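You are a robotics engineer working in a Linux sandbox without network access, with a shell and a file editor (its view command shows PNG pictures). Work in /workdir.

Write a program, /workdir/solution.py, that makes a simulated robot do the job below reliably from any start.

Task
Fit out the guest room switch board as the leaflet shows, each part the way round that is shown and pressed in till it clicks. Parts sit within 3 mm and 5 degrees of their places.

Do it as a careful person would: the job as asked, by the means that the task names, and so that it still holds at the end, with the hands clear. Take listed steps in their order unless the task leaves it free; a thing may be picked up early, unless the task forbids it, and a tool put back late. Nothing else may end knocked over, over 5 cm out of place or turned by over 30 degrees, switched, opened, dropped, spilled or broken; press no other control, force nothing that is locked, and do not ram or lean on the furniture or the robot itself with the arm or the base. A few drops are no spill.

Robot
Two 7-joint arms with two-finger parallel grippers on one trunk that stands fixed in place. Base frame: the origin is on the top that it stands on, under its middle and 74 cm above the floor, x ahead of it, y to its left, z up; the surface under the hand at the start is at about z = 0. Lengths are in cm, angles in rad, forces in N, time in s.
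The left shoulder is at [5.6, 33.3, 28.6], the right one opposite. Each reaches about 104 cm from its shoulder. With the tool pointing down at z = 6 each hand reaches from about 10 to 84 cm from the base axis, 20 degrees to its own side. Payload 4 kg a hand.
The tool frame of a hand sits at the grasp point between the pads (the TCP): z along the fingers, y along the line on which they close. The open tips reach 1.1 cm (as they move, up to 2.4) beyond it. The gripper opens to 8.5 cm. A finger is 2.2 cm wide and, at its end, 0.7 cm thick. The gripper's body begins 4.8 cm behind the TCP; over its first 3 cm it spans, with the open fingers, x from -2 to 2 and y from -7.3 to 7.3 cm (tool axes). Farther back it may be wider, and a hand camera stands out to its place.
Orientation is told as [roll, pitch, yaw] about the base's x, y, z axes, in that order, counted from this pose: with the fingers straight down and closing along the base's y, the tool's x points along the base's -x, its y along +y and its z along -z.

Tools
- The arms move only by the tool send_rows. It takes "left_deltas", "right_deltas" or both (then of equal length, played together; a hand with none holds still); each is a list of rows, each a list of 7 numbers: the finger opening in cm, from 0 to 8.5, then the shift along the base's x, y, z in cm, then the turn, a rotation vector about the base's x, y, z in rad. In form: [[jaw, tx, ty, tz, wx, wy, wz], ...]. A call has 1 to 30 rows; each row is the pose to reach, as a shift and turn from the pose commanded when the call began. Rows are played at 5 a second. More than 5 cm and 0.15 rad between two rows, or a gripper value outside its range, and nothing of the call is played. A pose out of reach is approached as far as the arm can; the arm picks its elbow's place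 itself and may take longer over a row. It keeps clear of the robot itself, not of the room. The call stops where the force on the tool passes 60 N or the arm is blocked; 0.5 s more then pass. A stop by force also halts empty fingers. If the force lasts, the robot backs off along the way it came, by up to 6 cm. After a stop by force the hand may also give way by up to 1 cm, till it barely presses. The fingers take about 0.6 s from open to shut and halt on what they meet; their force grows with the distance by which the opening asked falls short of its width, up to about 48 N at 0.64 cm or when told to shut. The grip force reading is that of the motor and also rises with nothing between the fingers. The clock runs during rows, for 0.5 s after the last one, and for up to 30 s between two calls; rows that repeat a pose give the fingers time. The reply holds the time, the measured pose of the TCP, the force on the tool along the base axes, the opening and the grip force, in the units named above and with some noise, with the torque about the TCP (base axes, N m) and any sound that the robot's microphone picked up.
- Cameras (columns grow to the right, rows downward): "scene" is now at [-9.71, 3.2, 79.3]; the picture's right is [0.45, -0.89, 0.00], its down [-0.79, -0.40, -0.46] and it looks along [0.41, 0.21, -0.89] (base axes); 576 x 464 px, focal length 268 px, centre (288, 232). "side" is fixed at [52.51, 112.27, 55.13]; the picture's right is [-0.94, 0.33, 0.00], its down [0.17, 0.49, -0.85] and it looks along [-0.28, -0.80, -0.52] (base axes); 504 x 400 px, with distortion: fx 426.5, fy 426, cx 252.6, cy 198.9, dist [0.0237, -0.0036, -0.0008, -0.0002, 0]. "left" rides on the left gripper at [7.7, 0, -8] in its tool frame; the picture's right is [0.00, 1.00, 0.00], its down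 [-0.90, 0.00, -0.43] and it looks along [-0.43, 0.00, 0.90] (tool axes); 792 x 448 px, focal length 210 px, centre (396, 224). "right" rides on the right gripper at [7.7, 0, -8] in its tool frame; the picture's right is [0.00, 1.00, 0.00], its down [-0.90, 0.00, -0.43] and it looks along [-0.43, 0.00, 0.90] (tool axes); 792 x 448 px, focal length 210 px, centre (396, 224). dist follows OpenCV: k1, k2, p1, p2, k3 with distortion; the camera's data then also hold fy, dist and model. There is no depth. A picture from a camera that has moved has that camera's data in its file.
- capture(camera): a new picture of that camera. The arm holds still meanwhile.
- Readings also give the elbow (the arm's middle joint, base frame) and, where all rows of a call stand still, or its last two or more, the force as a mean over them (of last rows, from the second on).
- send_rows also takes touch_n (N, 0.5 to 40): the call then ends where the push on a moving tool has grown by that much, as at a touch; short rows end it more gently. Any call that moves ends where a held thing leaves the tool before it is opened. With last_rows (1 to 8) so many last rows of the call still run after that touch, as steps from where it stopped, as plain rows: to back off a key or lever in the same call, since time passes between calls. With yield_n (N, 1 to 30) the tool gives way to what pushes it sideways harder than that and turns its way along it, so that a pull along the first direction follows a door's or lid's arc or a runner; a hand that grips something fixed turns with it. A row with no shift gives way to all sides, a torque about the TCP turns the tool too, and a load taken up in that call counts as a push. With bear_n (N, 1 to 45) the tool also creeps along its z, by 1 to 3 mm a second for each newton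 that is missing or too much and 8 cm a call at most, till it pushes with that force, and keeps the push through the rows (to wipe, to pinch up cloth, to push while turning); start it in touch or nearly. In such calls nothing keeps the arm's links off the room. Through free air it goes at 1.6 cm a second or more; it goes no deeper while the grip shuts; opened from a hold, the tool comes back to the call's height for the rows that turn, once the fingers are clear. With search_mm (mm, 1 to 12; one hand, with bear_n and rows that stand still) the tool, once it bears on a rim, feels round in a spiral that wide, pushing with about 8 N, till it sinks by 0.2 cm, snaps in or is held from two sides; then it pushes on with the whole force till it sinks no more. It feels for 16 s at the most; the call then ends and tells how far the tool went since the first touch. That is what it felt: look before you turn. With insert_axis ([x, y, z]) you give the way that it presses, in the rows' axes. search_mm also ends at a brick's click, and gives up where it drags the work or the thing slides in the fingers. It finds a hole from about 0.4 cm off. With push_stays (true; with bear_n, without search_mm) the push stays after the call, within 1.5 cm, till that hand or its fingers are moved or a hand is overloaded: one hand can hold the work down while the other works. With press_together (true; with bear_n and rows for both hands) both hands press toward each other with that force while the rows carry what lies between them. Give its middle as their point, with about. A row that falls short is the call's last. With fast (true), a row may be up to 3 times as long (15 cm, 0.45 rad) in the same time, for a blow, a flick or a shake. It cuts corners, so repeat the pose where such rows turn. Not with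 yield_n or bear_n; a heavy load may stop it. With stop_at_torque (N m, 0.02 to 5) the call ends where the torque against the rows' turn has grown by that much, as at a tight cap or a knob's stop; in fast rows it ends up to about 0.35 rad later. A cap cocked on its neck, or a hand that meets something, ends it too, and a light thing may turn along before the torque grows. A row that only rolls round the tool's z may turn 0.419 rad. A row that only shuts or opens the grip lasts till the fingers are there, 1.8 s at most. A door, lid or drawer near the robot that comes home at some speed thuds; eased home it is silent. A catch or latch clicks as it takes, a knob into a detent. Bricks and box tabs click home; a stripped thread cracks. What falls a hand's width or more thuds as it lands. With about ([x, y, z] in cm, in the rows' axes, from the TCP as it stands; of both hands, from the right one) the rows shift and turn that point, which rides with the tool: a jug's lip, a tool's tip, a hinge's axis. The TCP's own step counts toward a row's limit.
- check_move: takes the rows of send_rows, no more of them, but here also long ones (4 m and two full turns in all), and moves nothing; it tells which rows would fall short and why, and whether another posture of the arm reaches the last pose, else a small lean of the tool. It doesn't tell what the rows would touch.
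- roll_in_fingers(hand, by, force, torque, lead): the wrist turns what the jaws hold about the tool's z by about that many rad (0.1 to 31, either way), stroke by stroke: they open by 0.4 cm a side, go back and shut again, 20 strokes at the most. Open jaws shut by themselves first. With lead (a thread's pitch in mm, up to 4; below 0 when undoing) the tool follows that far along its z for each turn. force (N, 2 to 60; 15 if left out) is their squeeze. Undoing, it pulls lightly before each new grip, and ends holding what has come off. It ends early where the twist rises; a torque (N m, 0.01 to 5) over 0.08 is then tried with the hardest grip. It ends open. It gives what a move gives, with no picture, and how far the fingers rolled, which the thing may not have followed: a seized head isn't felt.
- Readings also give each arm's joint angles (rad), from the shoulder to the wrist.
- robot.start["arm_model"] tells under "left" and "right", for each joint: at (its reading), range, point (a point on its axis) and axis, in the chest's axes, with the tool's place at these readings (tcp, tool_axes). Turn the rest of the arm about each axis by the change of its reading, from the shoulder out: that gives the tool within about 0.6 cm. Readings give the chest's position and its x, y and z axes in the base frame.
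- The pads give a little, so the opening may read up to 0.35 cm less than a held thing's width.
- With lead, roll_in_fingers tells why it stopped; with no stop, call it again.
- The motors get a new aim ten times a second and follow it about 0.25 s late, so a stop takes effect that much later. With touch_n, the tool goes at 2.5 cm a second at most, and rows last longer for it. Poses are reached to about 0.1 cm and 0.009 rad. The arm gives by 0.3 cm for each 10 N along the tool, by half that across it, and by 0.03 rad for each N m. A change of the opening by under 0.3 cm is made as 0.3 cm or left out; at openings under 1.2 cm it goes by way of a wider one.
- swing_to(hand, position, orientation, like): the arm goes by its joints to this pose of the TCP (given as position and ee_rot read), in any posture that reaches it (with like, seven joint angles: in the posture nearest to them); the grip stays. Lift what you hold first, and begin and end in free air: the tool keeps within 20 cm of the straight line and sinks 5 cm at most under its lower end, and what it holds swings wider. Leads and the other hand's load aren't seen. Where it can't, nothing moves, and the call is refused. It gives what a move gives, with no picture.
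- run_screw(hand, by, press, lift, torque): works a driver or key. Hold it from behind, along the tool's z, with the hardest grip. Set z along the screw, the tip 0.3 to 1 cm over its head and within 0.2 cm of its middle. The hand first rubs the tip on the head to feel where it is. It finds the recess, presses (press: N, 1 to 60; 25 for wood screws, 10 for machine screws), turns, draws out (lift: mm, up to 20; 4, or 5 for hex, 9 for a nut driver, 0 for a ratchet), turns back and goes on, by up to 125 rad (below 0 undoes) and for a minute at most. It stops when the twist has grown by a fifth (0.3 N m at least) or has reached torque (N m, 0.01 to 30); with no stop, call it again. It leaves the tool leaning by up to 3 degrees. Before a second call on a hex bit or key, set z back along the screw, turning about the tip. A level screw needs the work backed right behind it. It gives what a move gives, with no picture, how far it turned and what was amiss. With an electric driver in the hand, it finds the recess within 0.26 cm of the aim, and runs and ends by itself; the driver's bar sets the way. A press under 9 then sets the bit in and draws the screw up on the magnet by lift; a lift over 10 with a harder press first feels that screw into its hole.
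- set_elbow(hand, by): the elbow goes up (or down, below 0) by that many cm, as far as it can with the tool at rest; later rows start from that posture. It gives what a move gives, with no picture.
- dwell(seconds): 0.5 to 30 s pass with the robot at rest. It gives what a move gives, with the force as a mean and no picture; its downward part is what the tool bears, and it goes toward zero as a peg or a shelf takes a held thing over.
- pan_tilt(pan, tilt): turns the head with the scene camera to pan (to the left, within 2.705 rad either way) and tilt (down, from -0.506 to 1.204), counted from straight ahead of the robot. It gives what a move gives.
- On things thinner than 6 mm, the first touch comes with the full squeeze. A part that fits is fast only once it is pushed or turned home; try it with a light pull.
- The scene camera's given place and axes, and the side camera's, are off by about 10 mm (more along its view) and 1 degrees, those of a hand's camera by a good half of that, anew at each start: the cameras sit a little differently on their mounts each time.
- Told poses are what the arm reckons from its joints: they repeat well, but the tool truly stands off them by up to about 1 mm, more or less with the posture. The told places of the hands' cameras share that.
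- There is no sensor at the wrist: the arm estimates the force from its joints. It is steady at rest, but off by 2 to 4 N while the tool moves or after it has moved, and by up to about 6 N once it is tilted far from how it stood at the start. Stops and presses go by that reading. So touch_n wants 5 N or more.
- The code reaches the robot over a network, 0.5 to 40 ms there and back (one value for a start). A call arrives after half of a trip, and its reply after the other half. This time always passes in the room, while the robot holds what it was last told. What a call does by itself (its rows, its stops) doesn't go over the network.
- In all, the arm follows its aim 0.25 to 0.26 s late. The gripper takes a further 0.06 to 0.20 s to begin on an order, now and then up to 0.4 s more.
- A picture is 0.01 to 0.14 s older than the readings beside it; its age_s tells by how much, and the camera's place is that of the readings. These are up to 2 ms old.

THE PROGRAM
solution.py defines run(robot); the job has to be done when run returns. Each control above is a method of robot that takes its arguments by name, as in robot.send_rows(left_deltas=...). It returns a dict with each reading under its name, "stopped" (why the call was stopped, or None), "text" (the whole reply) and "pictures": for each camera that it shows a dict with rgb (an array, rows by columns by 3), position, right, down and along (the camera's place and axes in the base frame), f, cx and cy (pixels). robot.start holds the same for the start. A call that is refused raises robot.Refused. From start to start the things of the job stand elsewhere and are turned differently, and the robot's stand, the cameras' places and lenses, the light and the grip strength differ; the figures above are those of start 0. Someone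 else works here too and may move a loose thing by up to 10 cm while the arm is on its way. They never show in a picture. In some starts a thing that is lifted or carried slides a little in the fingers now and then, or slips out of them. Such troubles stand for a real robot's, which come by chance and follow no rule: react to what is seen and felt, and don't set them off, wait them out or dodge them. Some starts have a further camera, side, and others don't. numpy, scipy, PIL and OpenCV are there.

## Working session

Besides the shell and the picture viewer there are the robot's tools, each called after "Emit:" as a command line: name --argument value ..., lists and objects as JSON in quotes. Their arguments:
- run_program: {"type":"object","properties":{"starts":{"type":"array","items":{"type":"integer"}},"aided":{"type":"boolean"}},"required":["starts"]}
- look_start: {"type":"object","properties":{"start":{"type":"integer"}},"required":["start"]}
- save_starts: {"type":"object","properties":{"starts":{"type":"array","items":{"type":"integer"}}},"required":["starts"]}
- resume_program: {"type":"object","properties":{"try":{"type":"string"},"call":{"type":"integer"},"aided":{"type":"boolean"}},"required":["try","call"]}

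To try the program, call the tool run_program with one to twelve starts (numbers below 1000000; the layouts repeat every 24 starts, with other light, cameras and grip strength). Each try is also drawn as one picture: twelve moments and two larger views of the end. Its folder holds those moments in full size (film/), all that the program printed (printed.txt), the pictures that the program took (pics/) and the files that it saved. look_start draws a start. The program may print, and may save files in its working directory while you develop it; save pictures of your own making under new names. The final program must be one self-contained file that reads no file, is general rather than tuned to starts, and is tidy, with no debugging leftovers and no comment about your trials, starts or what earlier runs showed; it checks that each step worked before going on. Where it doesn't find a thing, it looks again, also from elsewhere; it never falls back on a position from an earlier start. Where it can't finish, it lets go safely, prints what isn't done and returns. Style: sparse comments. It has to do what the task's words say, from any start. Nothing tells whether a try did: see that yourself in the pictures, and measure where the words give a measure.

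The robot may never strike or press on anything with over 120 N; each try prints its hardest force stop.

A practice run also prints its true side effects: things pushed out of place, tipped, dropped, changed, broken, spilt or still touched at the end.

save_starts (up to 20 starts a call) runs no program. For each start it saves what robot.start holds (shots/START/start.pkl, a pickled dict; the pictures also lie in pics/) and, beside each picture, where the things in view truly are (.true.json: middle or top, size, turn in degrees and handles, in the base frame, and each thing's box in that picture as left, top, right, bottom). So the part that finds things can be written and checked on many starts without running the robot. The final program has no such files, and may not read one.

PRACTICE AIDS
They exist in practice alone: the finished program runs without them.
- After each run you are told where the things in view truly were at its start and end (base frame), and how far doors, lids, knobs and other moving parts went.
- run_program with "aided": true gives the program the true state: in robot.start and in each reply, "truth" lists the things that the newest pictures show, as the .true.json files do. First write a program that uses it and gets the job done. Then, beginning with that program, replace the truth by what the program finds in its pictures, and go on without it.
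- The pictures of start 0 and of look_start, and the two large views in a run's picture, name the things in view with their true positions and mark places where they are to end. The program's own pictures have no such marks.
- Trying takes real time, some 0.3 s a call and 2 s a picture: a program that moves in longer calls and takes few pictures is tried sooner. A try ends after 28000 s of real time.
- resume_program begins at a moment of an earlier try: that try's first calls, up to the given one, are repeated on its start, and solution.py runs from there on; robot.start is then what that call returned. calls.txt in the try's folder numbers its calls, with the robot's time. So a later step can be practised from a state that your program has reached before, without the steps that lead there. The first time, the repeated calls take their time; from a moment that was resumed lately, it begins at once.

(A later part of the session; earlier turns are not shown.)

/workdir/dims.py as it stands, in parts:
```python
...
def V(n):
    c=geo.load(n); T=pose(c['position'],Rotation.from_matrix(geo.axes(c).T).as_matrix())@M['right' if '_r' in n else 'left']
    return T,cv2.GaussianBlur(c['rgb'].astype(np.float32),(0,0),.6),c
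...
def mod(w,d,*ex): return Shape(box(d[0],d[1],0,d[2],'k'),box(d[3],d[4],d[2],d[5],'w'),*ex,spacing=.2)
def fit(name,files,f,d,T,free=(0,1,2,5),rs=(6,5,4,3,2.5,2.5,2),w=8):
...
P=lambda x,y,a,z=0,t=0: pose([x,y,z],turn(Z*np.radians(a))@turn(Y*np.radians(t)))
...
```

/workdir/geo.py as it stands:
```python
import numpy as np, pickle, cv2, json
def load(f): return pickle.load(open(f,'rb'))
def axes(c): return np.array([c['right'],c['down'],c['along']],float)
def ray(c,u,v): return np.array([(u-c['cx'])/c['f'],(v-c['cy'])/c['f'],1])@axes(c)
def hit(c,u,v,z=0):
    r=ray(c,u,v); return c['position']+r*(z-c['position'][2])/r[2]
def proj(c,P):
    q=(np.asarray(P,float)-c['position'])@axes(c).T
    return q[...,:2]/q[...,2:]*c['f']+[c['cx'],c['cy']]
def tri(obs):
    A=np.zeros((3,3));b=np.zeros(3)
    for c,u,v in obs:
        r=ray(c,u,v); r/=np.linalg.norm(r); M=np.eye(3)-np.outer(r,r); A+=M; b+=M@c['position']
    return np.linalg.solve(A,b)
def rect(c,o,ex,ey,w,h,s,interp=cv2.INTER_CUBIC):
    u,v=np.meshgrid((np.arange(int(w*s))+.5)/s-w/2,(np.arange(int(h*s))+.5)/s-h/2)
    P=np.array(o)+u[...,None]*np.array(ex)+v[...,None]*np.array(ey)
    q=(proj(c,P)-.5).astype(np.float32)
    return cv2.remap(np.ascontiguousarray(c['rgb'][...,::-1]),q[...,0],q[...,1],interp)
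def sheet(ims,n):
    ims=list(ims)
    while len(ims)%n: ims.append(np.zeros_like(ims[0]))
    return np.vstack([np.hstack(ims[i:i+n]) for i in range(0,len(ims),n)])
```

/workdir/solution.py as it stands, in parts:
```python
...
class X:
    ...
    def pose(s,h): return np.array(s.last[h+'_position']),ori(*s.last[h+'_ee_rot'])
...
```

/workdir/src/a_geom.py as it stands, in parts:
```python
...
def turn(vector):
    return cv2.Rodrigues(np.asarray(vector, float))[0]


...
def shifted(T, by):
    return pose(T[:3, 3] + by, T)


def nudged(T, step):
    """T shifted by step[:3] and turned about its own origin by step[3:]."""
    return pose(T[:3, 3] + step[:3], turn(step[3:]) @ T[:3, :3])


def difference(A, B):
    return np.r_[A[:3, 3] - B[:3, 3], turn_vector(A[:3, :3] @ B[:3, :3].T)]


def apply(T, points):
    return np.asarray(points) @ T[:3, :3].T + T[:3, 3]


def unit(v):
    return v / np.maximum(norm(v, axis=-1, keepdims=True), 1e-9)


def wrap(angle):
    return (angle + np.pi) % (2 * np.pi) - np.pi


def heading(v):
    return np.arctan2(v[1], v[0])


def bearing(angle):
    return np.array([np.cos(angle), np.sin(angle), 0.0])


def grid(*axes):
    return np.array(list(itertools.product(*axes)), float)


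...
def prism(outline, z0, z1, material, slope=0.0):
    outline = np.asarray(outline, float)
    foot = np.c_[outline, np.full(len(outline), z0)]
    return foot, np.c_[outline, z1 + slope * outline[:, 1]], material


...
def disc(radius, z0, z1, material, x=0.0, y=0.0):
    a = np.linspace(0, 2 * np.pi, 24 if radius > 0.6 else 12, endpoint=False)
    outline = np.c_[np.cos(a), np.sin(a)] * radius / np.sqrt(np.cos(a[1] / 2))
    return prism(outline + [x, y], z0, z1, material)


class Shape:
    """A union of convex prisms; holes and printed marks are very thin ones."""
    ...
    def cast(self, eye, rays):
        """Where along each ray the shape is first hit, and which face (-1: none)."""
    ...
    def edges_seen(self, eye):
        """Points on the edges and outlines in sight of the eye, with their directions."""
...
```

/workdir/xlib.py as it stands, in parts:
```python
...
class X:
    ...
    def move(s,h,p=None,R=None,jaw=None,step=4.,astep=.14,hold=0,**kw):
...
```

View /workdir/v/a.png

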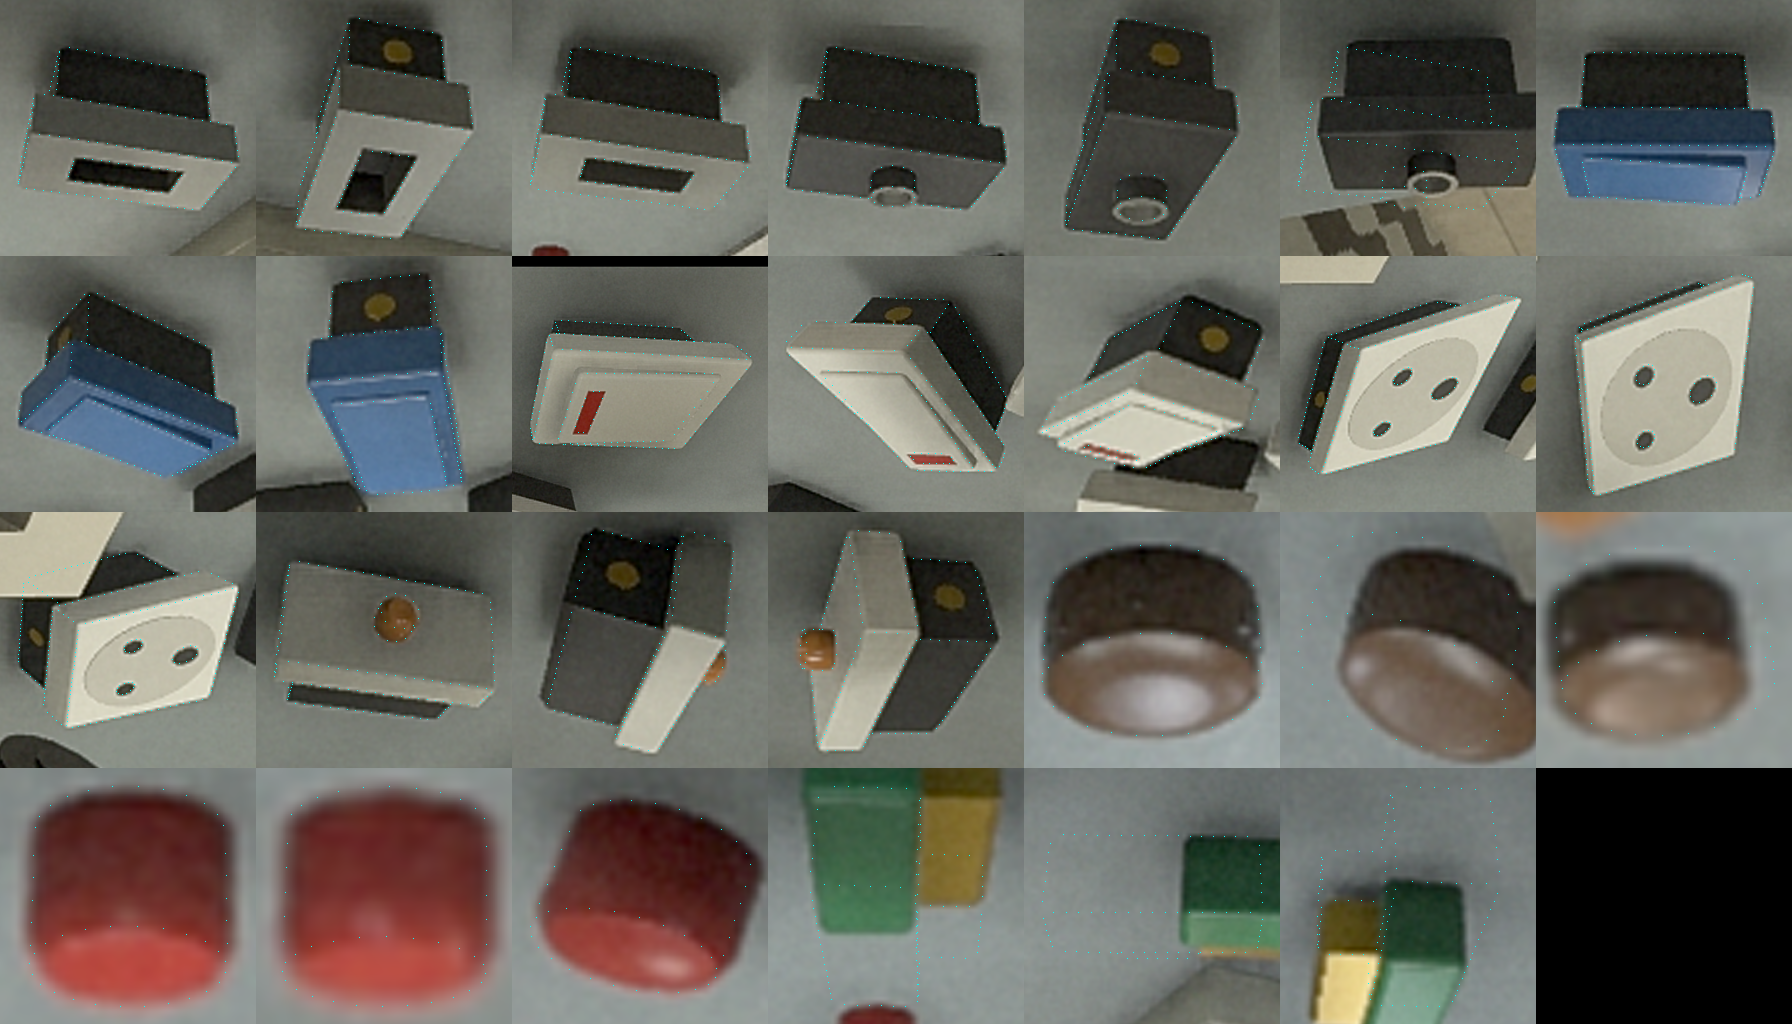

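```bash
cd /workdir
cat > d2.py <<'E'
from dims import *
import dims
fit('carrier',[f'carrier_r{k}' for k in range(3)],lambda d:mod(1,d),[1.0,2.4,.9,1.6,3.2,2.1],P(40.3,5.3,-63,.8,90)@pose([0,0,-1.5]) @pose([0,float(sys.argv[1]),0]),free=range(6),rs=(9,7,5,4,3,2.5,2))
c=geo.load('shots/0/start.pkl')['pictures']['right']; q=np.array([geo.hit(c,u,v,1) for u,v in((250,11),(350,63),(308,208),(229,177))]); print(q,norm(q-np.roll(q,1,0),axis=1))
def fr(d):
    W,L,w,l,h=d; o=np.array([[-1,-1],[1,-1],[1,1],[-1,1]])/2
    return Shape(*[prism([o[i]*[W,L],o[(i+1)%4]*[W,L],o[(i+1)%4]*[w,l],o[i]*[w,l]],0,h,'k') for i in range(4)],spacing=.5)
m=q.mean(0)
fit('frame',[f'frame_r{k}' for k in range(3)],fr,[26.2,15,22.1,11.8,1.],P(m[0],m[1],np.degrees(heading(q[3]-q[0]+q[2]-q[1]))),rs=(12,9,7,5,4,3,2.5,2))
C=lambda n:(lambda T,c:dict(c,position=T[:3,3],right=T[:3,0],down=T[:3,1],along=T[:3,2]))(*V(f'runs/003_start0/l{n}.pkl')[::2])
F=lambda k,u,v:(C(k),792-u%792,448-v%448)
print(geo.tri([F(0,657,83),F(2,472,532)]),geo.tri([F(0,625,336),F(2,464,786),F(4,553,1134)]),geo.tri([F(0,292,336),F(2,131,787),F(4,198,1136)]))
cv2.imwrite('v/a.png',geo.sheet(ims,6))
E
python3 d2.py -0.8 | head -1; python3 d2.py 0.8
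```

```text
carrier [0.992 2.358 0.903 1.43  3.124 2.136] pos [37.939  6.002  0.714] [-66.2   0.5  89.1] 0.27
carrier [0.873 2.122 0.855 1.501 3.21  2.112] pos [39.928  6.986  0.805] [-62.3  -0.3  92.5] 0.26
[[ 15.231 -13.804   1.   ]
 [ 21.141  -0.391   1.   ]
 [ 44.677 -11.032   1.   ]
 [ 38.448 -24.688   1.   ]] [25.642 14.657 25.83  15.01 ]
frame [26.172 14.937 22.127 11.853  0.861] pos [ 30.114 -12.607  -0.024] [-24.7   0.    0. ] 0.26
[66.96   3.932 26.438] [52.41   3.826  0.547] [52.338 45.688  0.861]
```

View /workdir/v/a.png

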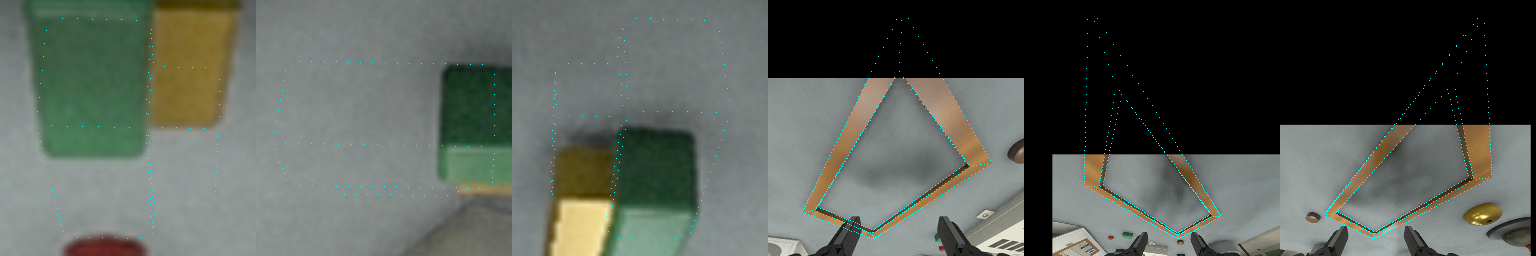

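```bash
cd /workdir; cat > src/b_kit.py <<'E'


# ---------------------------------------------------------------- the kit

PITCH, ROW, BOARD_TOP = 2.45, 3.6, 3.8
SHOULDER, FACE, INK = 1.8, 2.78, 0.004


def module(bays, material, *extras):
    wider = (bays - 1) * PITCH
    return Shape(box(1.89 + wider, 3.58, 0.14, SHOULDER, 'black'),
                 box(2.33 + wider, 4.46, SHOULDER, FACE, material), *extras)


def paddle(material):
    return box(1.75, 3.36, FACE, 2.98, material, slope=0.065)


def spot(radius, x, y):
    return disc(radius, FACE, FACE + INK, 'ink', x, y)


def surround():
    corners = np.array([[-1, -1], [1, -1], [1, 1], [-1, 1], [-1, -1]]) / 2
    outer, inner = corners * [26.18, 14.95], corners * [22.13, 11.85]
    return Shape(*[prism([outer[i], outer[i + 1], inner[i + 1], inner[i]], 0, 0.86, 'wood')
                   for i in range(4)], spacing=0.5)


SHAPES = {
    'rocker': module(1, 'white', paddle('white'),
                     box(1.06, 0.43, 2.9, 2.98 + INK, 'red', y=1.12, slope=0.065)),
    'neon': module(1, 'white', disc(0.39, FACE, 3.33, 'amber')),
    'outlet': module(2, 'white', spot(0.37, 0, 1.12), spot(0.27, 0.96, -0.53),
                     spot(0.27, -0.96, -0.53)),
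    'fuse holder': module(1, 'grey', box(1.04, 2.44, FACE, FACE + INK, 'black')),
    'regulator': module(2, 'white', disc(0.3, FACE, 3.62, 'metal'),
                        *[spot(0.09 + 0.024 * i, *1.78 * bearing(np.radians(210 - 40 * i))[:2])
                          for i in range(7)]),
    'aerial': module(1, 'black', disc(0.48, FACE, 3.29, 'metal')),
    'chime': module(1, 'blue', paddle('blue')),
    'carrier': Shape(box(0.99, 2.38, 0, 0.9, 'brass'), box(1.45, 3.14, 0.9, 2.14, 'green')),
    'lens': Shape(disc(0.74, 0, 1.12, 'red')),
    'knob': Shape(disc(1.3, 0, 1.36, 'brown')),
    'frame': surround(),
}

# What goes where, in the order of the leaflet's steps: (kind, bays from the middle, row).
MODULES = [('rocker', i, 1) for i in range(4, -4, -1)] + [
    ('neon', -4, 1), ('outlet', 0.5, -1), ('outlet', 3.5, -1), ('fuse holder', -4, -1),
    ('regulator', -2.5, -1), ('aerial', 2, -1), ('chime', -1, -1)]
WIDE = ('outlet', 'regulator')

# The board's origin is the middle of its top; its y points to the edge marked TOP.
BOARD = Shape(box(26.2, 15.0, -BOARD_TOP, 0, 'cream'),
              *[box(1.94 + PITCH * (kind in WIDE), 3.64, 0, INK, 'black', i * PITCH, row * ROW)
                for kind, i, row in MODULES], spacing=0.45)
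E
cat > src/c_view.py <<'E'


# ---------------------------------------------------------------- pictures

def tip_length(opening):
    """How far the finger tips reach beyond the TCP."""
    return 2.3 - 5.7 + np.sqrt(5.7 ** 2 - (opening / 2 - 0.6) ** 2)


def hand_blocks(opening):
    """The gripper as convex blocks (their corners, in tool axes)."""
    w, tip = opening / 2, tip_length(opening)
    finger = [grid((-1.1, 1.1), (w - 0.05, w + 0.7), (tip, tip - 3.8)),
              grid((-0.8, 0.8), (w + 0.6, w + 1.4), (tip - 0.5, tip - 4)),
              grid((-1.5, 1.5), (w + 0.1, w + 2.0), (tip - 3.7, tip - 5.5)),
              np.r_[grid((-1.5, 1.5), (w + 1.5, w + 3.4), (tip - 4.3, tip - 5.5)),
                    grid((-1.5, 1.5), (3, 7.3), (-9,))],
              np.r_[grid((-2, 2), (w + 0.1, w + 1.6), (tip - 5,)), grid((-2, 2), (0.6, 2.4), (-9,))]]
    return finger + [b * [1, -1, 1] for b in finger] + [grid((-3.6, 3.6), (-4, 4), (-6.9, -10))]


class View:
    """A picture and where it was taken from."""

    def __init__(self, picture, arm=None, links=()):
        self.rgb = cv2.GaussianBlur(np.asarray(picture['rgb'], np.float32), (0, 0), 0.65)
        axes = np.column_stack([picture['right'], picture['down'], picture['along']])
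        self.told = pose(picture['position'], Rotation.from_matrix(axes).as_matrix())
        self.f, self.centre = picture['f'], np.array([picture['cx'], picture['cy']]) - 0.5
        self.arm, self.links, self.opening = arm, links, arm and arm.opening
        self.place()

    def place(self):
        """Take the camera's pose from the arm's calibration as it now stands."""
        self.T = self.arm.camera_pose(self.told) if self.arm else self.told
        self.eye, self.inverse = self.T[:3, 3], inv(self.T)
        blocks = list(self.links)
        if self.arm:
            self.tool = self.T @ inv(CAMERA @ self.arm.mount)
            blocks += [apply(self.tool, b) for b in hand_blocks(self.opening)]
        self.blocked = self.cover(blocks, 2)

    def project(self, points):
        q = apply(self.inverse, points)
        return q[..., :2] / np.maximum(q[..., 2:], 0.05) * self.f + self.centre

    def rays(self, pixels):
        q = (np.asarray(pixels) - self.centre) / self.f
        return np.concatenate([q, np.ones(q.shape[:-1] + (1,))], -1) @ self.T[:3, :3].T

    def ground(self, pixels, z=0.0):
        rays = self.rays(pixels)
        return self.eye + rays * (z - self.eye[2]) / np.minimum(rays[..., 2:], -1e-3)

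    def cover(self, blocks, grow=0):
        """The pixels that convex blocks take up."""
        mask = np.zeros(self.rgb.shape[:2], np.uint8)
        for corners in blocks:
            depth = apply(self.inverse, corners)[:, 2] - 1.0
            front = depth > 0
            if front.any():
                a, b = corners[front, None], corners[None, ~front]
                share = depth[front, None] / (depth[front, None] - depth[None, ~front])
                cuts = (a + (b - a) * share[..., None]).reshape(-1, 3)
                pixels = np.round(self.project(np.r_[corners[front], cuts])).astype(np.int32)
                cv2.fillConvexPoly(mask, cv2.convexHull(pixels), 1)
        return cv2.dilate(mask, np.ones((2 * grow + 1,) * 2, np.uint8)) > 0


def sample(image, pixels, outside=0):
    pixels = np.clip(pixels, -1e4, 1e4).astype(np.float32)
    return cv2.remap(np.asarray(image, np.float32), pixels[..., 0], pixels[..., 1],
                     cv2.INTER_LINEAR, borderValue=(outside,) * 4)


def match_plan(view, z, near, reach, half, pattern, yaws, cell=0.25):
    """Find a light and dark pattern in the level plane at z. Gives its score and pose."""
    def lattice(hx, hy):
        x, y = np.meshgrid(np.arange(-hx, hx + 1e-6, cell), np.arange(-hy, hy + 1e-6, cell))
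        return np.stack([x, y, 0 * x], -1)

    template = pattern(lattice(*half)).astype(np.float32)
    plane = lattice(half[0] + reach, half[1] + reach)
    light, best = view.rgb[..., 0], (-1.0, None)
    level = float(np.median(light[~view.blocked]))
    light = np.where(view.blocked, level, light)
    for yaw in yaws:
        T = pose([near[0], near[1], z], turn(Z * yaw))
        seen = sample(light, view.project(apply(T, plane)), level)
        _, score, _, at = cv2.minMaxLoc(cv2.matchTemplate(seen, template, cv2.TM_CCOEFF_NORMED))
        if score > best[0]:
            best = score, T @ pose([at[0] * cell - reach, at[1] * cell - reach, 0])
    return best


def board_pattern(points):
    eye = Z * 1e3
    face = BOARD.cast(eye, points.reshape(-1, 3) - eye)[1].reshape(points.shape[:2])
    return np.where(face < 0, 0.45, BOARD.owner[face] == 0)


def leaflet_pattern(points):
    return (points[..., 0] > 0) & (np.abs(points[..., 1]) < 21)


# ---------------------------------------------------------------- fitting edges

def find_edges(view, shape, T, reach, hidden=None):
    """Pair the shape's edges with the picture's: points, pixels, normals, weights."""
    eye = apply(inv(T), view.eye)
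    points, along = shape.edges_seen(eye)
    pixels = view.project(apply(T, points))
    tangent = unit(view.project(apply(T, points + 0.01 * along)) - pixels)
    normal = tangent[:, ::-1] * [-1, 1]
    steps = np.arange(-reach - 1, reach + 1.01, 0.5)
    lines = pixels[:, None] + steps[:, None] * normal[:, None]
    blocked = view.blocked if hidden is None else view.blocked | hidden
    free = sample(blocked, lines, 1).max(1) < 0.1
    colour = sum(sample(view.rgb, lines + k * tangent[:, None]) for k in (-1, 0, 1)) / 3
    slope = colour[:, 2:] - colour[:, :-2]
    strength = norm(slope, axis=2)

    # An edge between two materials has to have their contrast, the right way round.
    sides = []
    for k in (-1.0, 1.0):
        face = shape.cast(eye, view.rays(pixels + k * normal) @ T[:3, :3])[1]
        sides.append(np.array([LIGHTNESS.get(m, np.nan) for m in shape.material] + [0])[face])
    rising = np.nan_to_num(sides[1] - sides[0])
    strength[(slope.sum(2) * rising[:, None] < 0) & (np.abs(rising) > 1)[:, None]] *= 0.1

    before, peak, after = strength[:, :-2], strength[:, 1:-1], strength[:, 2:]
    merit = peak * ((peak >= before) & (peak > after)) / (1 + (steps[2:-2] / reach) ** 2)
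    i, k = np.arange(len(points)), merit.argmax(1)
    a, b, c = before[i, k], peak[i, k], after[i, k]
    offset = steps[k + 2] + 0.25 * (a - c) / np.minimum(a - 2 * b + c, -1e-6)
    weight = np.clip((b - 4) / 16, 0, 1) * (merit[i, k] > 0)
    found = pixels + np.clip(offset, -reach, reach)[:, None] * normal
    return points[free], found[free], normal[free], weight[free]


LIGHTNESS = {'white': 1, 'cream': 1, 'grey': 0, 'black': -2, 'ink': -2}
ON_TABLE = np.eye(6)[[0, 1, 5]]
ANY_WAY = np.eye(6)


def fit(views, shape, T, freedom, reaches=(4, 3, 2, 1.5), hidden=None, doubt=(1.0, 0.5)):
    """Refine a pose along the given freedoms. Also gives the share of edges that agree."""
    hidden = hidden or [None] * len(views)
    prior = freedom / np.repeat(doubt, 3)
    moved, agreement = np.zeros(len(freedom)), 0.0
    for reach in reaches:
        pairs = [find_edges(v, shape, T, reach, h) for v, h in zip(views, hidden)]
        weight = np.concatenate([p[3] for p in pairs])
        if weight.sum() < 5:
            return T, 0.0

        def misfit(T):
            return np.concatenate([((v.project(apply(T, points)) - found) * normal).sum(1)
                                   for v, (points, found, normal, _) in zip(views, pairs)])

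        r = misfit(T)
        J = np.column_stack([(misfit(nudged(T, 1e-4 * f)) - r) / 1e-4 for f in freedom])
        x = np.zeros(len(freedom))
        for scale in np.geomspace(reach, max(0.35, reach / 5), 6):
            w = weight / (1 + ((r + J @ x) / scale) ** 2)
            stiff = prior @ prior.T
            x = -np.linalg.solve(J.T * w @ J + stiff, J.T * w @ r + stiff @ moved)
        T, moved = nudged(T, x @ freedom), moved + x
        agreement = np.mean((np.abs(r + J @ x) < 0.8) & (weight > 0.1))
    return T, agreement
E
cat > src/d_arm.py <<'E'


# ---------------------------------------------------------------- arms

TOOL_DOWN = np.diag([-1.0, 1.0, -1.0])
CAMERA = pose([7.7, 0, -8], turn(-0.4449 * Y) @ turn(np.pi / 2 * Z))
UPPER_ARM, FOREARM, HAND = 42.08, 31.44, 30.95


class Trouble(Exception):
    """A step did not work out."""


def downward(yaw, lean=(0, 0, 0)):
    return turn(lean) @ turn(Z * yaw) @ TOOL_DOWN


def rod(a, b, radius):
    axis = unit(b - a)
    u = unit(np.cross(axis, [0.3, 0.9, 0.1]))
    ring = radius * np.array([turn(axis * t) @ u for t in np.arange(10) * np.pi / 5])
    return np.r_[a + ring, b + ring]


@lru_cache(None)
def hand_points(opening):
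    """Points all over the fingers, then those of the rest of the hand, in tool axes."""
    w, tip = opening / 2, tip_length(opening)
    across = np.linspace(-1.1, 1.1, 5)
    finger = np.r_[grid(across, (w, w + 0.7), tip - np.arange(0, 3.7, 0.6)),
                   grid((-0.8, 0, 0.8), (w + 1.35,), tip - np.arange(0.6, 3.7, 1.0))]
    links = np.r_[grid((-1.9, 0, 1.9), (w, w + 1.7, w + 3.4), (tip - 4.3,)),
                  grid((-2, 0, 2), (0, 2.5, 5, 7.3), (-5.5, -8, -10.5))]
    body = [rod(-Z * z, -Z * (z + 3), r) for z, r in ((7, 4.2), (13, 4.3), (19, 4.5), (26, 5.5), (32, 6))]
    cameras = [grid((6.3, 9.9), (-2.2, 0, 2.2), (-7.3, -11)), grid((7.2,), (-4.7, 0, 4.7), (-13, -16))]
    return np.r_[finger, finger * [1, -1, 1]], np.vstack([links, links * [1, -1, 1], *body, *cameras])


class Arm:
    def __init__(self, rig, side):
        self.rig, self.side = rig, side
        self.sign = 1 if side == 'left' else -1
        foot = rig.robot.start['arm_model'][side]['point'][0]
        self.shoulder = np.array([foot[0], foot[1], rig.robot.start['chest position'][2]])
        self.mount, self.offset = np.eye(4), np.zeros(3)
        told = self.told()
        self.camera_bias = rig.robot.start['pictures'][side]['position'] - (told @ CAMERA)[:3, 3]
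        self.aim, self.jaw = told, min(self.opening, 8.5)
        self.load = np.zeros((0, 3))

    def reading(self, name):
        return np.array(self.rig.reply[f'{self.side}_{name}'], float)

    @property
    def opening(self):
        return float(self.reading('opening'))

    def told(self):
        R = Rotation.from_euler('xyz', self.reading('ee_rot')).as_matrix() @ TOOL_DOWN
        return pose(self.reading('position'), R)

    @property
    def tool(self):
        return shifted(self.told(), self.offset)

    @property
    def goal(self):
        return shifted(self.aim, self.offset)

    def camera_pose(self, told):
        return shifted(told, self.offset - self.camera_bias) @ self.mount

    def links(self, with_hand):
        """The arm as convex blocks."""
        tool, elbow = self.tool, self.reading('elbow')
        wrist = apply(tool, -HAND * Z)
        blocks = [rod(self.shoulder * [1, 1, 0], self.shoulder - 13 * Z, 5.3),
                  rod(self.shoulder - 13 * Z, self.shoulder + 5 * Z, 7.2),
                  rod(self.shoulder, elbow, 7.2), rod(elbow, wrist, 6.5)]
        if with_hand:
            blocks.append(apply(tool, np.vstack(hand_points(8.5))))
        return blocks

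    # A posture is (azimuth, shoulder, elbow, three wrist angles) with the elbow on top.

    def posture(self, T, flipped=False):
        v = apply(T, -HAND * Z) - self.shoulder
        cosine = (v @ v - UPPER_ARM ** 2 - FOREARM ** 2) / (2 * UPPER_ARM * FOREARM)
        elbow = np.arccos(np.clip(cosine, -1, 1))
        lift = np.arctan2(norm(v[:2]), v[2]) - np.arctan2(
            FOREARM * np.sin(elbow), UPPER_ARM + FOREARM * np.cos(elbow))
        M = (turn(Z * heading(v)) @ turn(Y * (lift + elbow))).T @ T[:3, :3] * [-1, -1, 1]
        a, b, c = heading(M[:, 2]), np.arccos(np.clip(M[2, 2], -1, 1)), np.arctan2(M[2, 1], -M[2, 0])
        if flipped:
            a, b, c = wrap(a + np.pi), -b, wrap(c + np.pi)
        return np.array([heading(v), lift, elbow, a, b, c])

    def pose_at(self, q):
        upper = turn(Z * q[0]) @ turn(Y * q[1])
        fore = upper @ turn(Y * q[2])
        R = fore @ turn(Z * q[3]) @ turn(Y * q[4]) @ turn(Z * q[5]) * [-1, -1, 1]
        return pose(self.shoulder + UPPER_ARM * upper[:, 2] + FOREARM * fore[:, 2] + HAND * R[:, 2], R)

    def postures(self, T):
        both = self.posture(T), self.posture(T, True)
        return [q for q in both if abs(q[0]) < 2.6 and 0.4 < q[2] < 2.49 and abs(q[3]) < 2.3
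                and abs(q[4]) < 1.95 and abs(q[5]) < 2.95]

    def strain(self, T):
        """0 for an easy pose, more near the joints' ends, infinite out of reach."""
        return min([max(0, q[2] - 2.4) * 4 + max(0, 0.7 - q[2]) * 2 + max(0, abs(q[5]) - 2.6) * 2
                    + max(0, 0.25 - abs(q[4])) * 3 for q in self.postures(T)], default=np.inf)

    def rows(self, poses, jaw):
        return [[float(jaw), *map(float, difference(T, self.goal))] for T in poses]

    def send(self, poses, jaw=None, **options):
        """Play one row for each pose."""
        self.jaw = self.jaw if jaw is None else float(np.clip(jaw, 0, 8.5))
        options[f'{self.side}_deltas'] = self.rows(poses, self.jaw)
        reply = self.rig.call('send_rows', **options)
        self.aim = shifted(poses[-1], -self.offset)
        lag = difference(self.told(), self.aim)
        tracked = not reply['stopped'] and norm(lag[:3]) < 0.25 and norm(lag[3:]) < 0.02
        self.aim = nudged(self.aim, 0.25 * lag) if tracked and 'bear_n' not in options else self.told()
        return reply

    def follow(self, poses, jaw=None, step=4.0, **options):
        """Move through the poses. Gives the last reply; a stop ends the move."""
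        dense = [self.goal]
        for T in poses:
            start, d = dense[-1], difference(T, dense[-1])
            n = int(max(norm(d[:3]) / step, norm(d[3:]) / 0.125)) + 1
            dense += [nudged(start, d * i / n) for i in range(1, n + 1)]
        dense = dense[1:]
        while True:
            n = 1
            while n < min(30, len(dense)) and norm(difference(dense[n], self.goal)[3:]) < 1.9:
                n += 1
            reply, dense = self.send(dense[:n], jaw, **options), dense[n:]
            if reply['stopped'] or not dense:
                return reply
            gap = difference(dense[0], self.goal)
            if norm(gap[:3]) > 4.9 or norm(gap[3:]) > 0.148:
                raise Trouble('the arm fell short')

    def route(self, q0, q1, target, room, jaw):
        """Up, across above everything in the room, and down to the target."""
        points = np.vstack([*hand_points(round(max(jaw, self.opening), 1)), self.load])
        n = int(np.clip(np.abs(q1 - q0).max() / 0.2, 3, 24)) + 1
        way = [self.pose_at(q) for q in np.linspace(q0, q1, n)]
        way[0], way[-1] = self.goal, target
        level = np.linspace(way[0][2, 3], target[2, 3], n)
        needed = np.array([T[2, 3] + room.lift_needed(apply(T, points)) for T in way])
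        needed[1:-1] = np.maximum.reduce([needed[:-2] - 1, needed[1:-1], needed[2:] - 1])
        return [shifted(T, Z * (z - T[2, 3])) for T, z in zip(way, np.maximum(level, needed))] + [target]

    def in_reach(self, poses):
        reply = self.rig.call('check_move', **{f'{self.side}_deltas': self.rows(poses, self.jaw)})
        return 'fall short' not in reply['text']

    def raise_elbow(self):
        across = unit(np.cross(Z, apply(self.tool, -HAND * Z) - self.shoulder))
        if abs((self.reading('elbow') - self.shoulder) @ across) > 9:
            self.rig.call('set_elbow', hand=self.side, by=20)
            self.aim = self.told()

    def travel(self, target, room, jaw=None, then=()):
        """Go to the target through free air; the poses in then must be in reach from there."""
        jaw = self.jaw if jaw is None else jaw
        wrist = self.reading('joint angles')[4:] * [self.sign, 1, self.sign]
        starts = [self.posture(self.goal, flipped) for flipped in (False, True)]
        for q in starts:
            q[3:] = wrist + wrap(q[3:] - wrist)
        q0 = min(starts, key=lambda q: norm(q[3:] - wrist))
        for q1 in sorted(self.postures(target), key=lambda q: norm(q - q0) + 3 * abs(q[3])):
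            way = self.route(q0, q1, target, room, jaw)
            if self.in_reach(way + list(then)):
                reply = self.follow(way, jaw)
                if reply['stopped'] or norm(difference(self.tool, target)[:3]) > 0.5:
                    raise Trouble(reply['stopped'] or 'the arm fell short')
                return self.raise_elbow()
        raise OutOfReach('the place is out of reach')

    def look(self):
        return self.rig.look(self.side)


class OutOfReach(Trouble):
    """Nothing moved."""


class Rig:
    """The robot, its latest readings and what it has heard."""

    def __init__(self, robot):
        self.robot, self.reply, self.clicks = robot, robot.start, 0
        self.arms = {side: Arm(self, side) for side in ('left', 'right')}

    def call(self, name, **arguments):
        try:
            reply = getattr(self.robot, name)(**arguments)
        except self.robot.Refused as refusal:
            raise Trouble(str(refusal)) from None
        if 'left_position' in reply:
            self.reply = reply
        return reply

    def view(self, camera, picture):
        links = [b for side, arm in self.arms.items() for b in arm.links(side != camera)]
        return View(picture, self.arms.get(camera), links)

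    def look(self, camera):
        return self.view(camera, self.call('capture', camera=camera)['pictures'][camera])
E
cat > lib.py <<'E'
import glob,pickle,types
for f in sorted(glob.glob('/workdir/src/*.py')): exec(compile(open(f).read(),f,'exec'))
np.set_printoptions(precision=3,suppress=True,linewidth=170)
def load(f): return pickle.load(open(f,'rb'))
def sheet(ims,n):
    ims=list(ims)
    while len(ims)%n: ims.append(np.zeros_like(ims[0]))
    return np.vstack([np.hstack(ims[i:i+n]) for i in range(0,len(ims),n)])
def fakerig(s): return Rig(types.SimpleNamespace(start=load(f'/workdir/shots/{s}/start.pkl')))
E
python3 -c "
from lib import *
ims=[]
for s in range(24):
    rig=fakerig(s); v=rig.view('scene',rig.robot.start['pictures']['scene'])
    sc,B=match_plan(v,BOARD_TOP,(30,15),40,(14.5,9),board_pattern,np.arange(-np.pi,np.pi,.06),.5)
    sc2,B=match_plan(v,BOARD_TOP,B[:2,3],2,(14.5,9),board_pattern,heading(B[:,0])+np.arange(-.08,.081,.01))
    sl,L=match_plan(v,.6,B[:2,3]+[23,0],12,(1.5,23),leaflet_pattern,np.arange(-.2,.201,.02))
    print(s,round(sc,2),round(sc2,2),B[:2,3],np.degrees(heading(B[:,1])).round(1),round(sl,2),L[:2,3],np.degrees(heading(L[:,0])).round(1))
    if s in (0,6):
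      for h in('left','right'):
        v=rig.view(h,rig.robot.start['pictures'][h]); im=v.rgb[...,::-1].copy(); im[v.blocked,2]+=70; ims.append(im)
cv2.imwrite('v/a.png',sheet(ims,2))
"
```

```text
0 0.84 0.9 [31.337 23.239] -0.0 0.91 [53.587 26.239] 0.0
1 0.76 0.8 [27.436 31.636] 1.1 0.73 [49.121 34.861] 1.1
2 0.82 0.85 [30.086 23.   ] -0.6 0.76 [52.681 27.759] -1.1
3 0.85 0.87 [29.385 27.507] -0.6 0.74 [50.91  28.787] -1.1
4 0.85 0.87 [30.184 31.999] -0.0 0.72 [52.504 35.513] -1.1
5 0.84 0.86 [24.033 18.315] -0.0 0.89 [46.033 21.065] 0.0
6 0.82 0.88 [31.825 21.983] -0.0 0.91 [54.325 24.733] 0.0
7 0.79 0.84 [30.901 28.989] -0.0 0.9 [52.676 30.263] -1.1
8 0.88 0.89 [28.581 22.516] -0.0 0.84 [50.581 25.516] 0.0
9 0.82 0.88 [31.896 28.733] -0.0 0.85 [54.146 31.483] 0.0
10 0.81 0.87 [29.688 31.754] 1.1 0.88 [51.624 34.984] 1.1
11 0.83 0.84 [29.944 32.999] -0.0 0.89 [51.765 36.523] -1.1
12 0.84 0.87 [31.933 31.728] -1.2 0.89 [53.983 34.247] -1.1
13 0.84 0.86 [28.342 23.521] -0.0 0.88 [49.264 27.857] -2.3
14 0.86 0.88 [30.831 22.494] -0.0 0.9 [51.161 26.548] -1.1
15 0.66 0.71 [24.471 35.313] -0.0 0.88 [45.971 37.813] 0.0
16 0.82 0.85 [31.697 32.733] 0.5 0.85 [53.947 35.983] 0.0
17 0.83 0.84 [29.934 31.999] -0.0 0.86 [52.254 35.514] -1.1
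18 0.81 0.85 [30.202 33.749] -0.6 0.88 [52.533 37.763] -1.1
19 0.8 0.82 [27.684 32.026] 0.5 0.9 [49.184 35.276] 0.0
20 0.77 0.83 [29.939 32.754] -0.0 0.89 [49.315 38.933] 1.1
21 0.8 0.84 [27.923 31.018] 0.5 0.91 [49.608 34.243] 1.1
22 0.78 0.84 [22.67  17.804] -179.6 0.81 [44.92  20.554] 0.0
23 0.86 0.88 [29.073 22.26 ] 0.5 0.91 [49.323 31.51 ] 0.0[ WARN:0@6.673] global loadsave.cpp:1063 imwrite_ Unsupported depth image for selected encoder is fallbacked to CV_8U.
```

View /workdir/v/a.png

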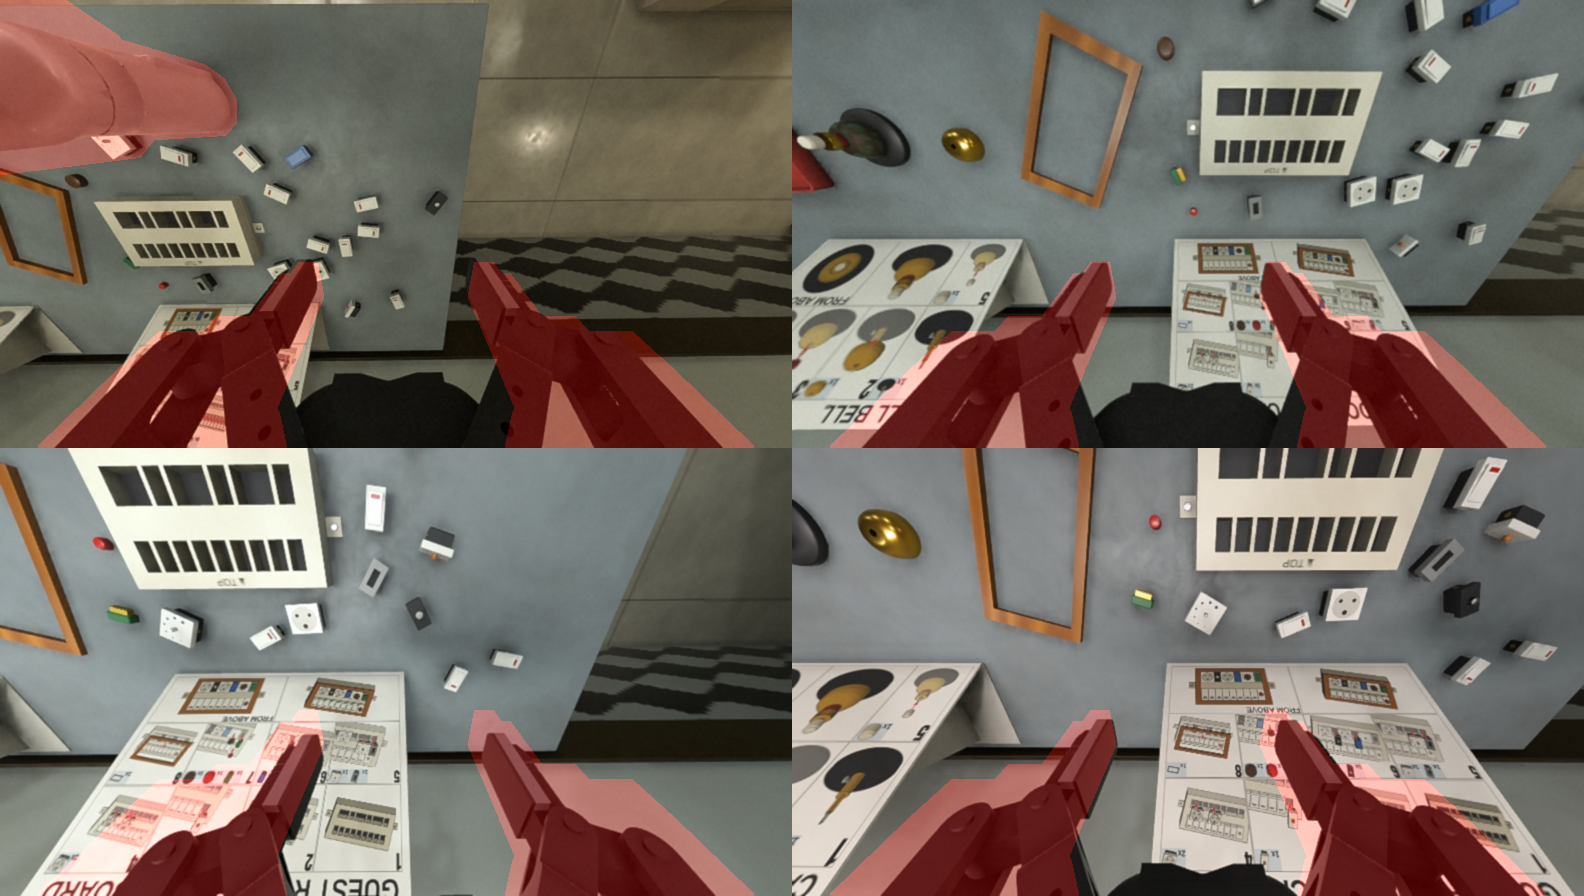

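```bash
cd /workdir; df -h /workdir | tail -1
sed -i 's/\[grid((-3.6, 3.6), (-4, 4), (-6.9, -10))\]/[grid((-3.8, 3.8), (-4, 4), (-5.5, -10))]/' src/c_view.py
cat > src/f_room.py <<'E'


# ---------------------------------------------------------------- the room

def block_distance(points, T, low, high):
    """Distance from a box that is taken to go on down to the table."""
    q = apply(inv(T), points)
    q = np.maximum(q - high, np.r_[low[:2], -1e3] - q)
    return norm(np.maximum(q, 0), axis=-1) + np.minimum(q.max(-1), 0)


class Room:
    """What the hands have to keep clear of."""

    def __init__(self, board, leaflet, posts):
        self.board, self.leaflet, self.posts = board, leaflet, posts
        self.loose, self.fitted = [], []

    def board_distance(self, points):
        return np.minimum(block_distance(points, self.board, BOARD.low, BOARD.high),
                          block_distance(points, self.board, [-15.7, -1.4], [15.7, 1.4, 0.7 - BOARD_TOP]))

    def tall_distance(self, points):
        """From the leaning leaflets, the wall behind them and the robot's own posts."""
        x, y, z = np.moveaxis(apply(inv(self.leaflet), points), -1, 0)
        distance = np.minimum(np.maximum(0.49 * z - 0.87 * x, y - 21), 18 - x)
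        for post in self.posts:
            distance = np.minimum(distance, norm(points[..., :2] - post[:2], axis=-1) - 4.8)
        return distance

    def lift_needed(self, points):
        over_board = self.board_distance(points * [1, 1, 0]) < 4
        lift = max(0.0, (np.where(over_board, 7.6, 5.2) - points[:, 2]).max())
        while lift < 20 and self.tall_distance(points + lift * Z).min() < 0.8:
            lift += 1
        return lift
E
cat > src/h_job.py <<'E'


# ---------------------------------------------------------------- getting to know the table

def viewpoint(point, R, distance, off_axis=0.2):
    """The tool pose that has the point in the clear part of the hand camera's picture."""
    camera = R @ CAMERA[:3, :3]
    eye = point - distance * camera @ [0, -np.sin(off_axis), np.cos(off_axis)]
    return pose(eye - R @ CAMERA[:3, 3], R)


def station(arm, azimuth, radius, z, spin):
    place = arm.shoulder * [1, 1, 0] + radius * bearing(azimuth) + z * Z
    return pose(place, downward(azimuth + np.pi - spin))


class Bench:
    """Finds the board, calibrates the hand cameras on it and keeps track of the parts."""

    def __init__(self, robot):
        self.rig = Rig(robot)
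        self.left, self.right = self.arms = list(self.rig.arms.values())
        self.room, self.parked = None, set()

    def find_board(self):
        view = self.rig.view('scene', self.rig.robot.start['pictures']['scene'])
        for pan in (0.5, 0.0, 1.0, -0.5, None):
            ahead = view.ground(view.centre, BOARD_TOP)
            score, board = match_plan(view, BOARD_TOP, ahead, 35, (14.5, 9), board_pattern,
                                      np.arange(-np.pi, 0, np.pi / 60), 0.5)
            if score > 0.5:
                break
            if pan is None:
                raise Trouble('the board is not in sight')
            self.rig.call('pan_tilt', pan=pan, tilt=1.1)
            view = self.rig.look('scene')
        leaflet = board @ pose([-2.8, 22.3, 0.6 - BOARD_TOP], turn(Z * np.pi / 2))
        self.room = Room(board, leaflet, [self.left.shoulder, self.right.shoulder, np.zeros(3)])

    def park(self, arm):
        if arm not in self.parked:
            q = arm.posture(arm.goal)
            spin = np.clip(wrap(q[3] + q[5]), -2, 2)
            arm.travel(station(arm, 1.35 if arm is self.left else -0.15, 28, 21, spin), self.room)
            self.parked.add(arm)

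    def go(self, arm, target, jaw=None, then=()):
        self.park(self.left if arm is self.right else self.right)
        self.parked.discard(arm)
        arm.travel(target, self.room, jaw, then)

    def roomy(self, arm, T):
        points = apply(T, np.vstack(hand_points(8.5)))
        return arm.strain(T) < 0.5 and self.room.tall_distance(points).min() > 3

    def board_views(self, arm):
        """Pictures of the board from all sides, each with the board's pose in the camera's axes."""
        sights = []
        for spin, sideways, distance in ((2.2, 0.4, 16), (0.9, -0.4, 19), (-0.3, 0.0, 24),
                                         (-1.2, 0.4, 19), (-2.2, -0.4, 16))[::-1]:
            middle = self.room.board[:3, 3]
            azimuth = heading(middle - arm.shoulder)
            for farther, inward in itertools.product((0, 4, 8), (0, 0.15, -0.15, 0.3, -0.3, 0.45)):
                lean = sideways * bearing(azimuth) + inward * bearing(azimuth + np.pi / 2)
                T = viewpoint(middle, downward(azimuth + np.pi - spin, lean), distance + farther)
                if self.roomy(arm, T):
                    try:
                        self.go(arm, T, 8.5)
                        break
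                    except OutOfReach:
                        continue
            view = arm.look()
            yaws = heading(self.room.board[:, 0]) + grid((0, np.pi), np.arange(-0.075, 0.08, 0.015)).sum(1)
            _, T = match_plan(view, BOARD_TOP, middle, 6, (14.5, 9), board_pattern, yaws)
            T, agreement = max((fit([view], BOARD, shifted(T, (T[:3, 3] - view.eye) * k), ANY_WAY,
                                    (8, 6, 4, 3, 2, 1.5), doubt=(5, 1)) for k in (-0.07, 0, 0.07)),
                               key=lambda result: result[1])
            if agreement > 0.6:
                sights.append((view, view.inverse @ T))
                self.room.board = pose([*T[:2, 3], BOARD_TOP], turn(Z * heading(T[:, 0])))
        if len(sights) < 3:
            raise Trouble(f'the {arm.side} camera did not see the board well')
        return sights

    def calibrate(self):
        """Solve for the cameras' mounts, the arms' small offsets and the board's pose."""
        sights = self.board_views(self.right) + self.board_views(self.left)
        rough = self.room.board

        def misfit(x):
            self.room.board = board = nudged(rough, x[:3] @ ON_TABLE)
            for arm, own in zip(self.arms, x[3:].reshape(2, 9)):
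                arm.mount, arm.offset = nudged(np.eye(4), own[:6]), own[6:]
            return np.concatenate(
                [difference(view.arm.camera_pose(view.told) @ seen, board) * np.repeat([1, 12], 3)
                 for view, seen in sights] + [0.15 * arm.offset for arm in self.arms])

        error = misfit(least_squares(misfit, np.zeros(21), loss='soft_l1', f_scale=0.04).x)
        if np.median(np.abs(error)) > 0.06:
            raise Trouble('the pictures of the board do not agree')
        self.room.leaflet = self.room.board @ pose([-2.8, 22.3, 0.6 - BOARD_TOP], turn(Z * np.pi / 2))
        for view, _ in sights:
            view.place()
        self.error = error
        return [view for view, _ in sights]

    def sweep(self):
        views = []
        stops = [(self.left, a, r, -1.57) for a, r in (
            (-1.15, 24), (-0.55, 36), (0.05, 32), (0.45, 46), (0.45, 24), (0.85, 46), (1.25, 44), (1.1, 22), (1.7, 30))]
        stops += [(self.right, 0.75, 40, 1.57), (self.right, 1.2, 38, 1.57)]
        for arm, azimuth, radius, spin in stops:
            for nearer in (0, 4, 8, 12):
                T = station(arm, azimuth, radius - nearer, 19, spin)
                if self.roomy(arm, T):
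                    try:
                        self.go(arm, T, 8.5)
                    except OutOfReach:
                        continue
                    views.append(arm.look())
                    break
        return views
E
cat > dev_wrap.py <<'E'

# ======== development wrapper
import pickle as _pk, time as _tm, traceback as _tb
class _Rec:
    def __init__(s,r): s._r=r; s.start=r.start; s.Refused=r.Refused; s.log=[]; s.np=0
    def __getattr__(s,n):
        def f(**k):
            try: r=getattr(s._r,n)(**k)
            except s.Refused as e:
                LOG('REFUSED',n,str(e)[:200]); raise
            d={a:b for a,b in r.items() if a!='pictures'}
            d['pictures']={c:{a:b for a,b in p.items() if a!='rgb'} for c,p in r.get('pictures',{}).items()}
            s.log.append((n,k,d)); s.np+=n=='capture'
            if 'time' in r: _S['t']=r['time']
            if n!='capture':
                x=[l for l in r['text'].split('\n') if not l.startswith(('left_','right_','chest','head','time','every row','left joints','right joints'))]
                if x: LOG('   <',n,' | '.join(x)[:330])
            return r
        return f
_S={'t':0,'t0':_tm.time()}
def LOG(*a):
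    np.set_printoptions(precision=2,suppress=True,linewidth=200)
    with open('dev.txt','a') as f: print(f"[{len(_S['r'].log)} p{_S['r'].np} {_S['t']:.0f}s]",*[round(float(v),3) if isinstance(v,(float,np.floating)) else v for v in a],file=f)
_run=run
_init=Bench.__init__
def _i(s,*a): _S['b']=s; _init(s,*a)
Bench.__init__=_i
def run(robot):
    r=_S['r']=_Rec(robot)
    try: _run(r)
    except Exception: LOG(_tb.format_exc()); print('CRASH',_tb.format_exc()[-400:])
    finally:
        b=_S.get('b')
        LOG('real',_tm.time()-_S['t0'],'cpu',_tm.process_time())
        st={a:v for a,v in r.start.items() if a!='pictures'}; st['pictures']={c:{a:v for a,v in p.items() if a!='rgb'} for c,p in r.start['pictures'].items()}
        _pk.dump(dict(start=st,log=r.log,cal={a.side:(a.mount,a.offset) for a in b.arms},board=b.room.board,leaflet=b.room.leaflet,extra=_S.get('extra')),open('log.pkl','wb'))
E
cat > x1.py <<'E'
def run(robot):
    b=Bench(robot); b.find_board(); b.calibrate()
    LOG(b.room.board[:3,3],heading(b.room.board[:,1]),[(difference(a.mount,np.eye(4))*[1,1,1,57,57,57],a.offset,a.camera_bias) for a in b.arms]); LOG(len(b.error)//6-1,np.abs(b.error[:-6].reshape(-1,6)).max(0))
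    b.sweep()
E
cat > mk.sh <<'E'
#!/bin/bash
cd /workdir; cat src/*.py "$@" dev_wrap.py > solution.py; python3 -m py_compile solution.py
E
chmod +x mk.sh; ./mk.sh x1.py
```

```text
/dev/vda        252G  1.7G   80G   3% /
```

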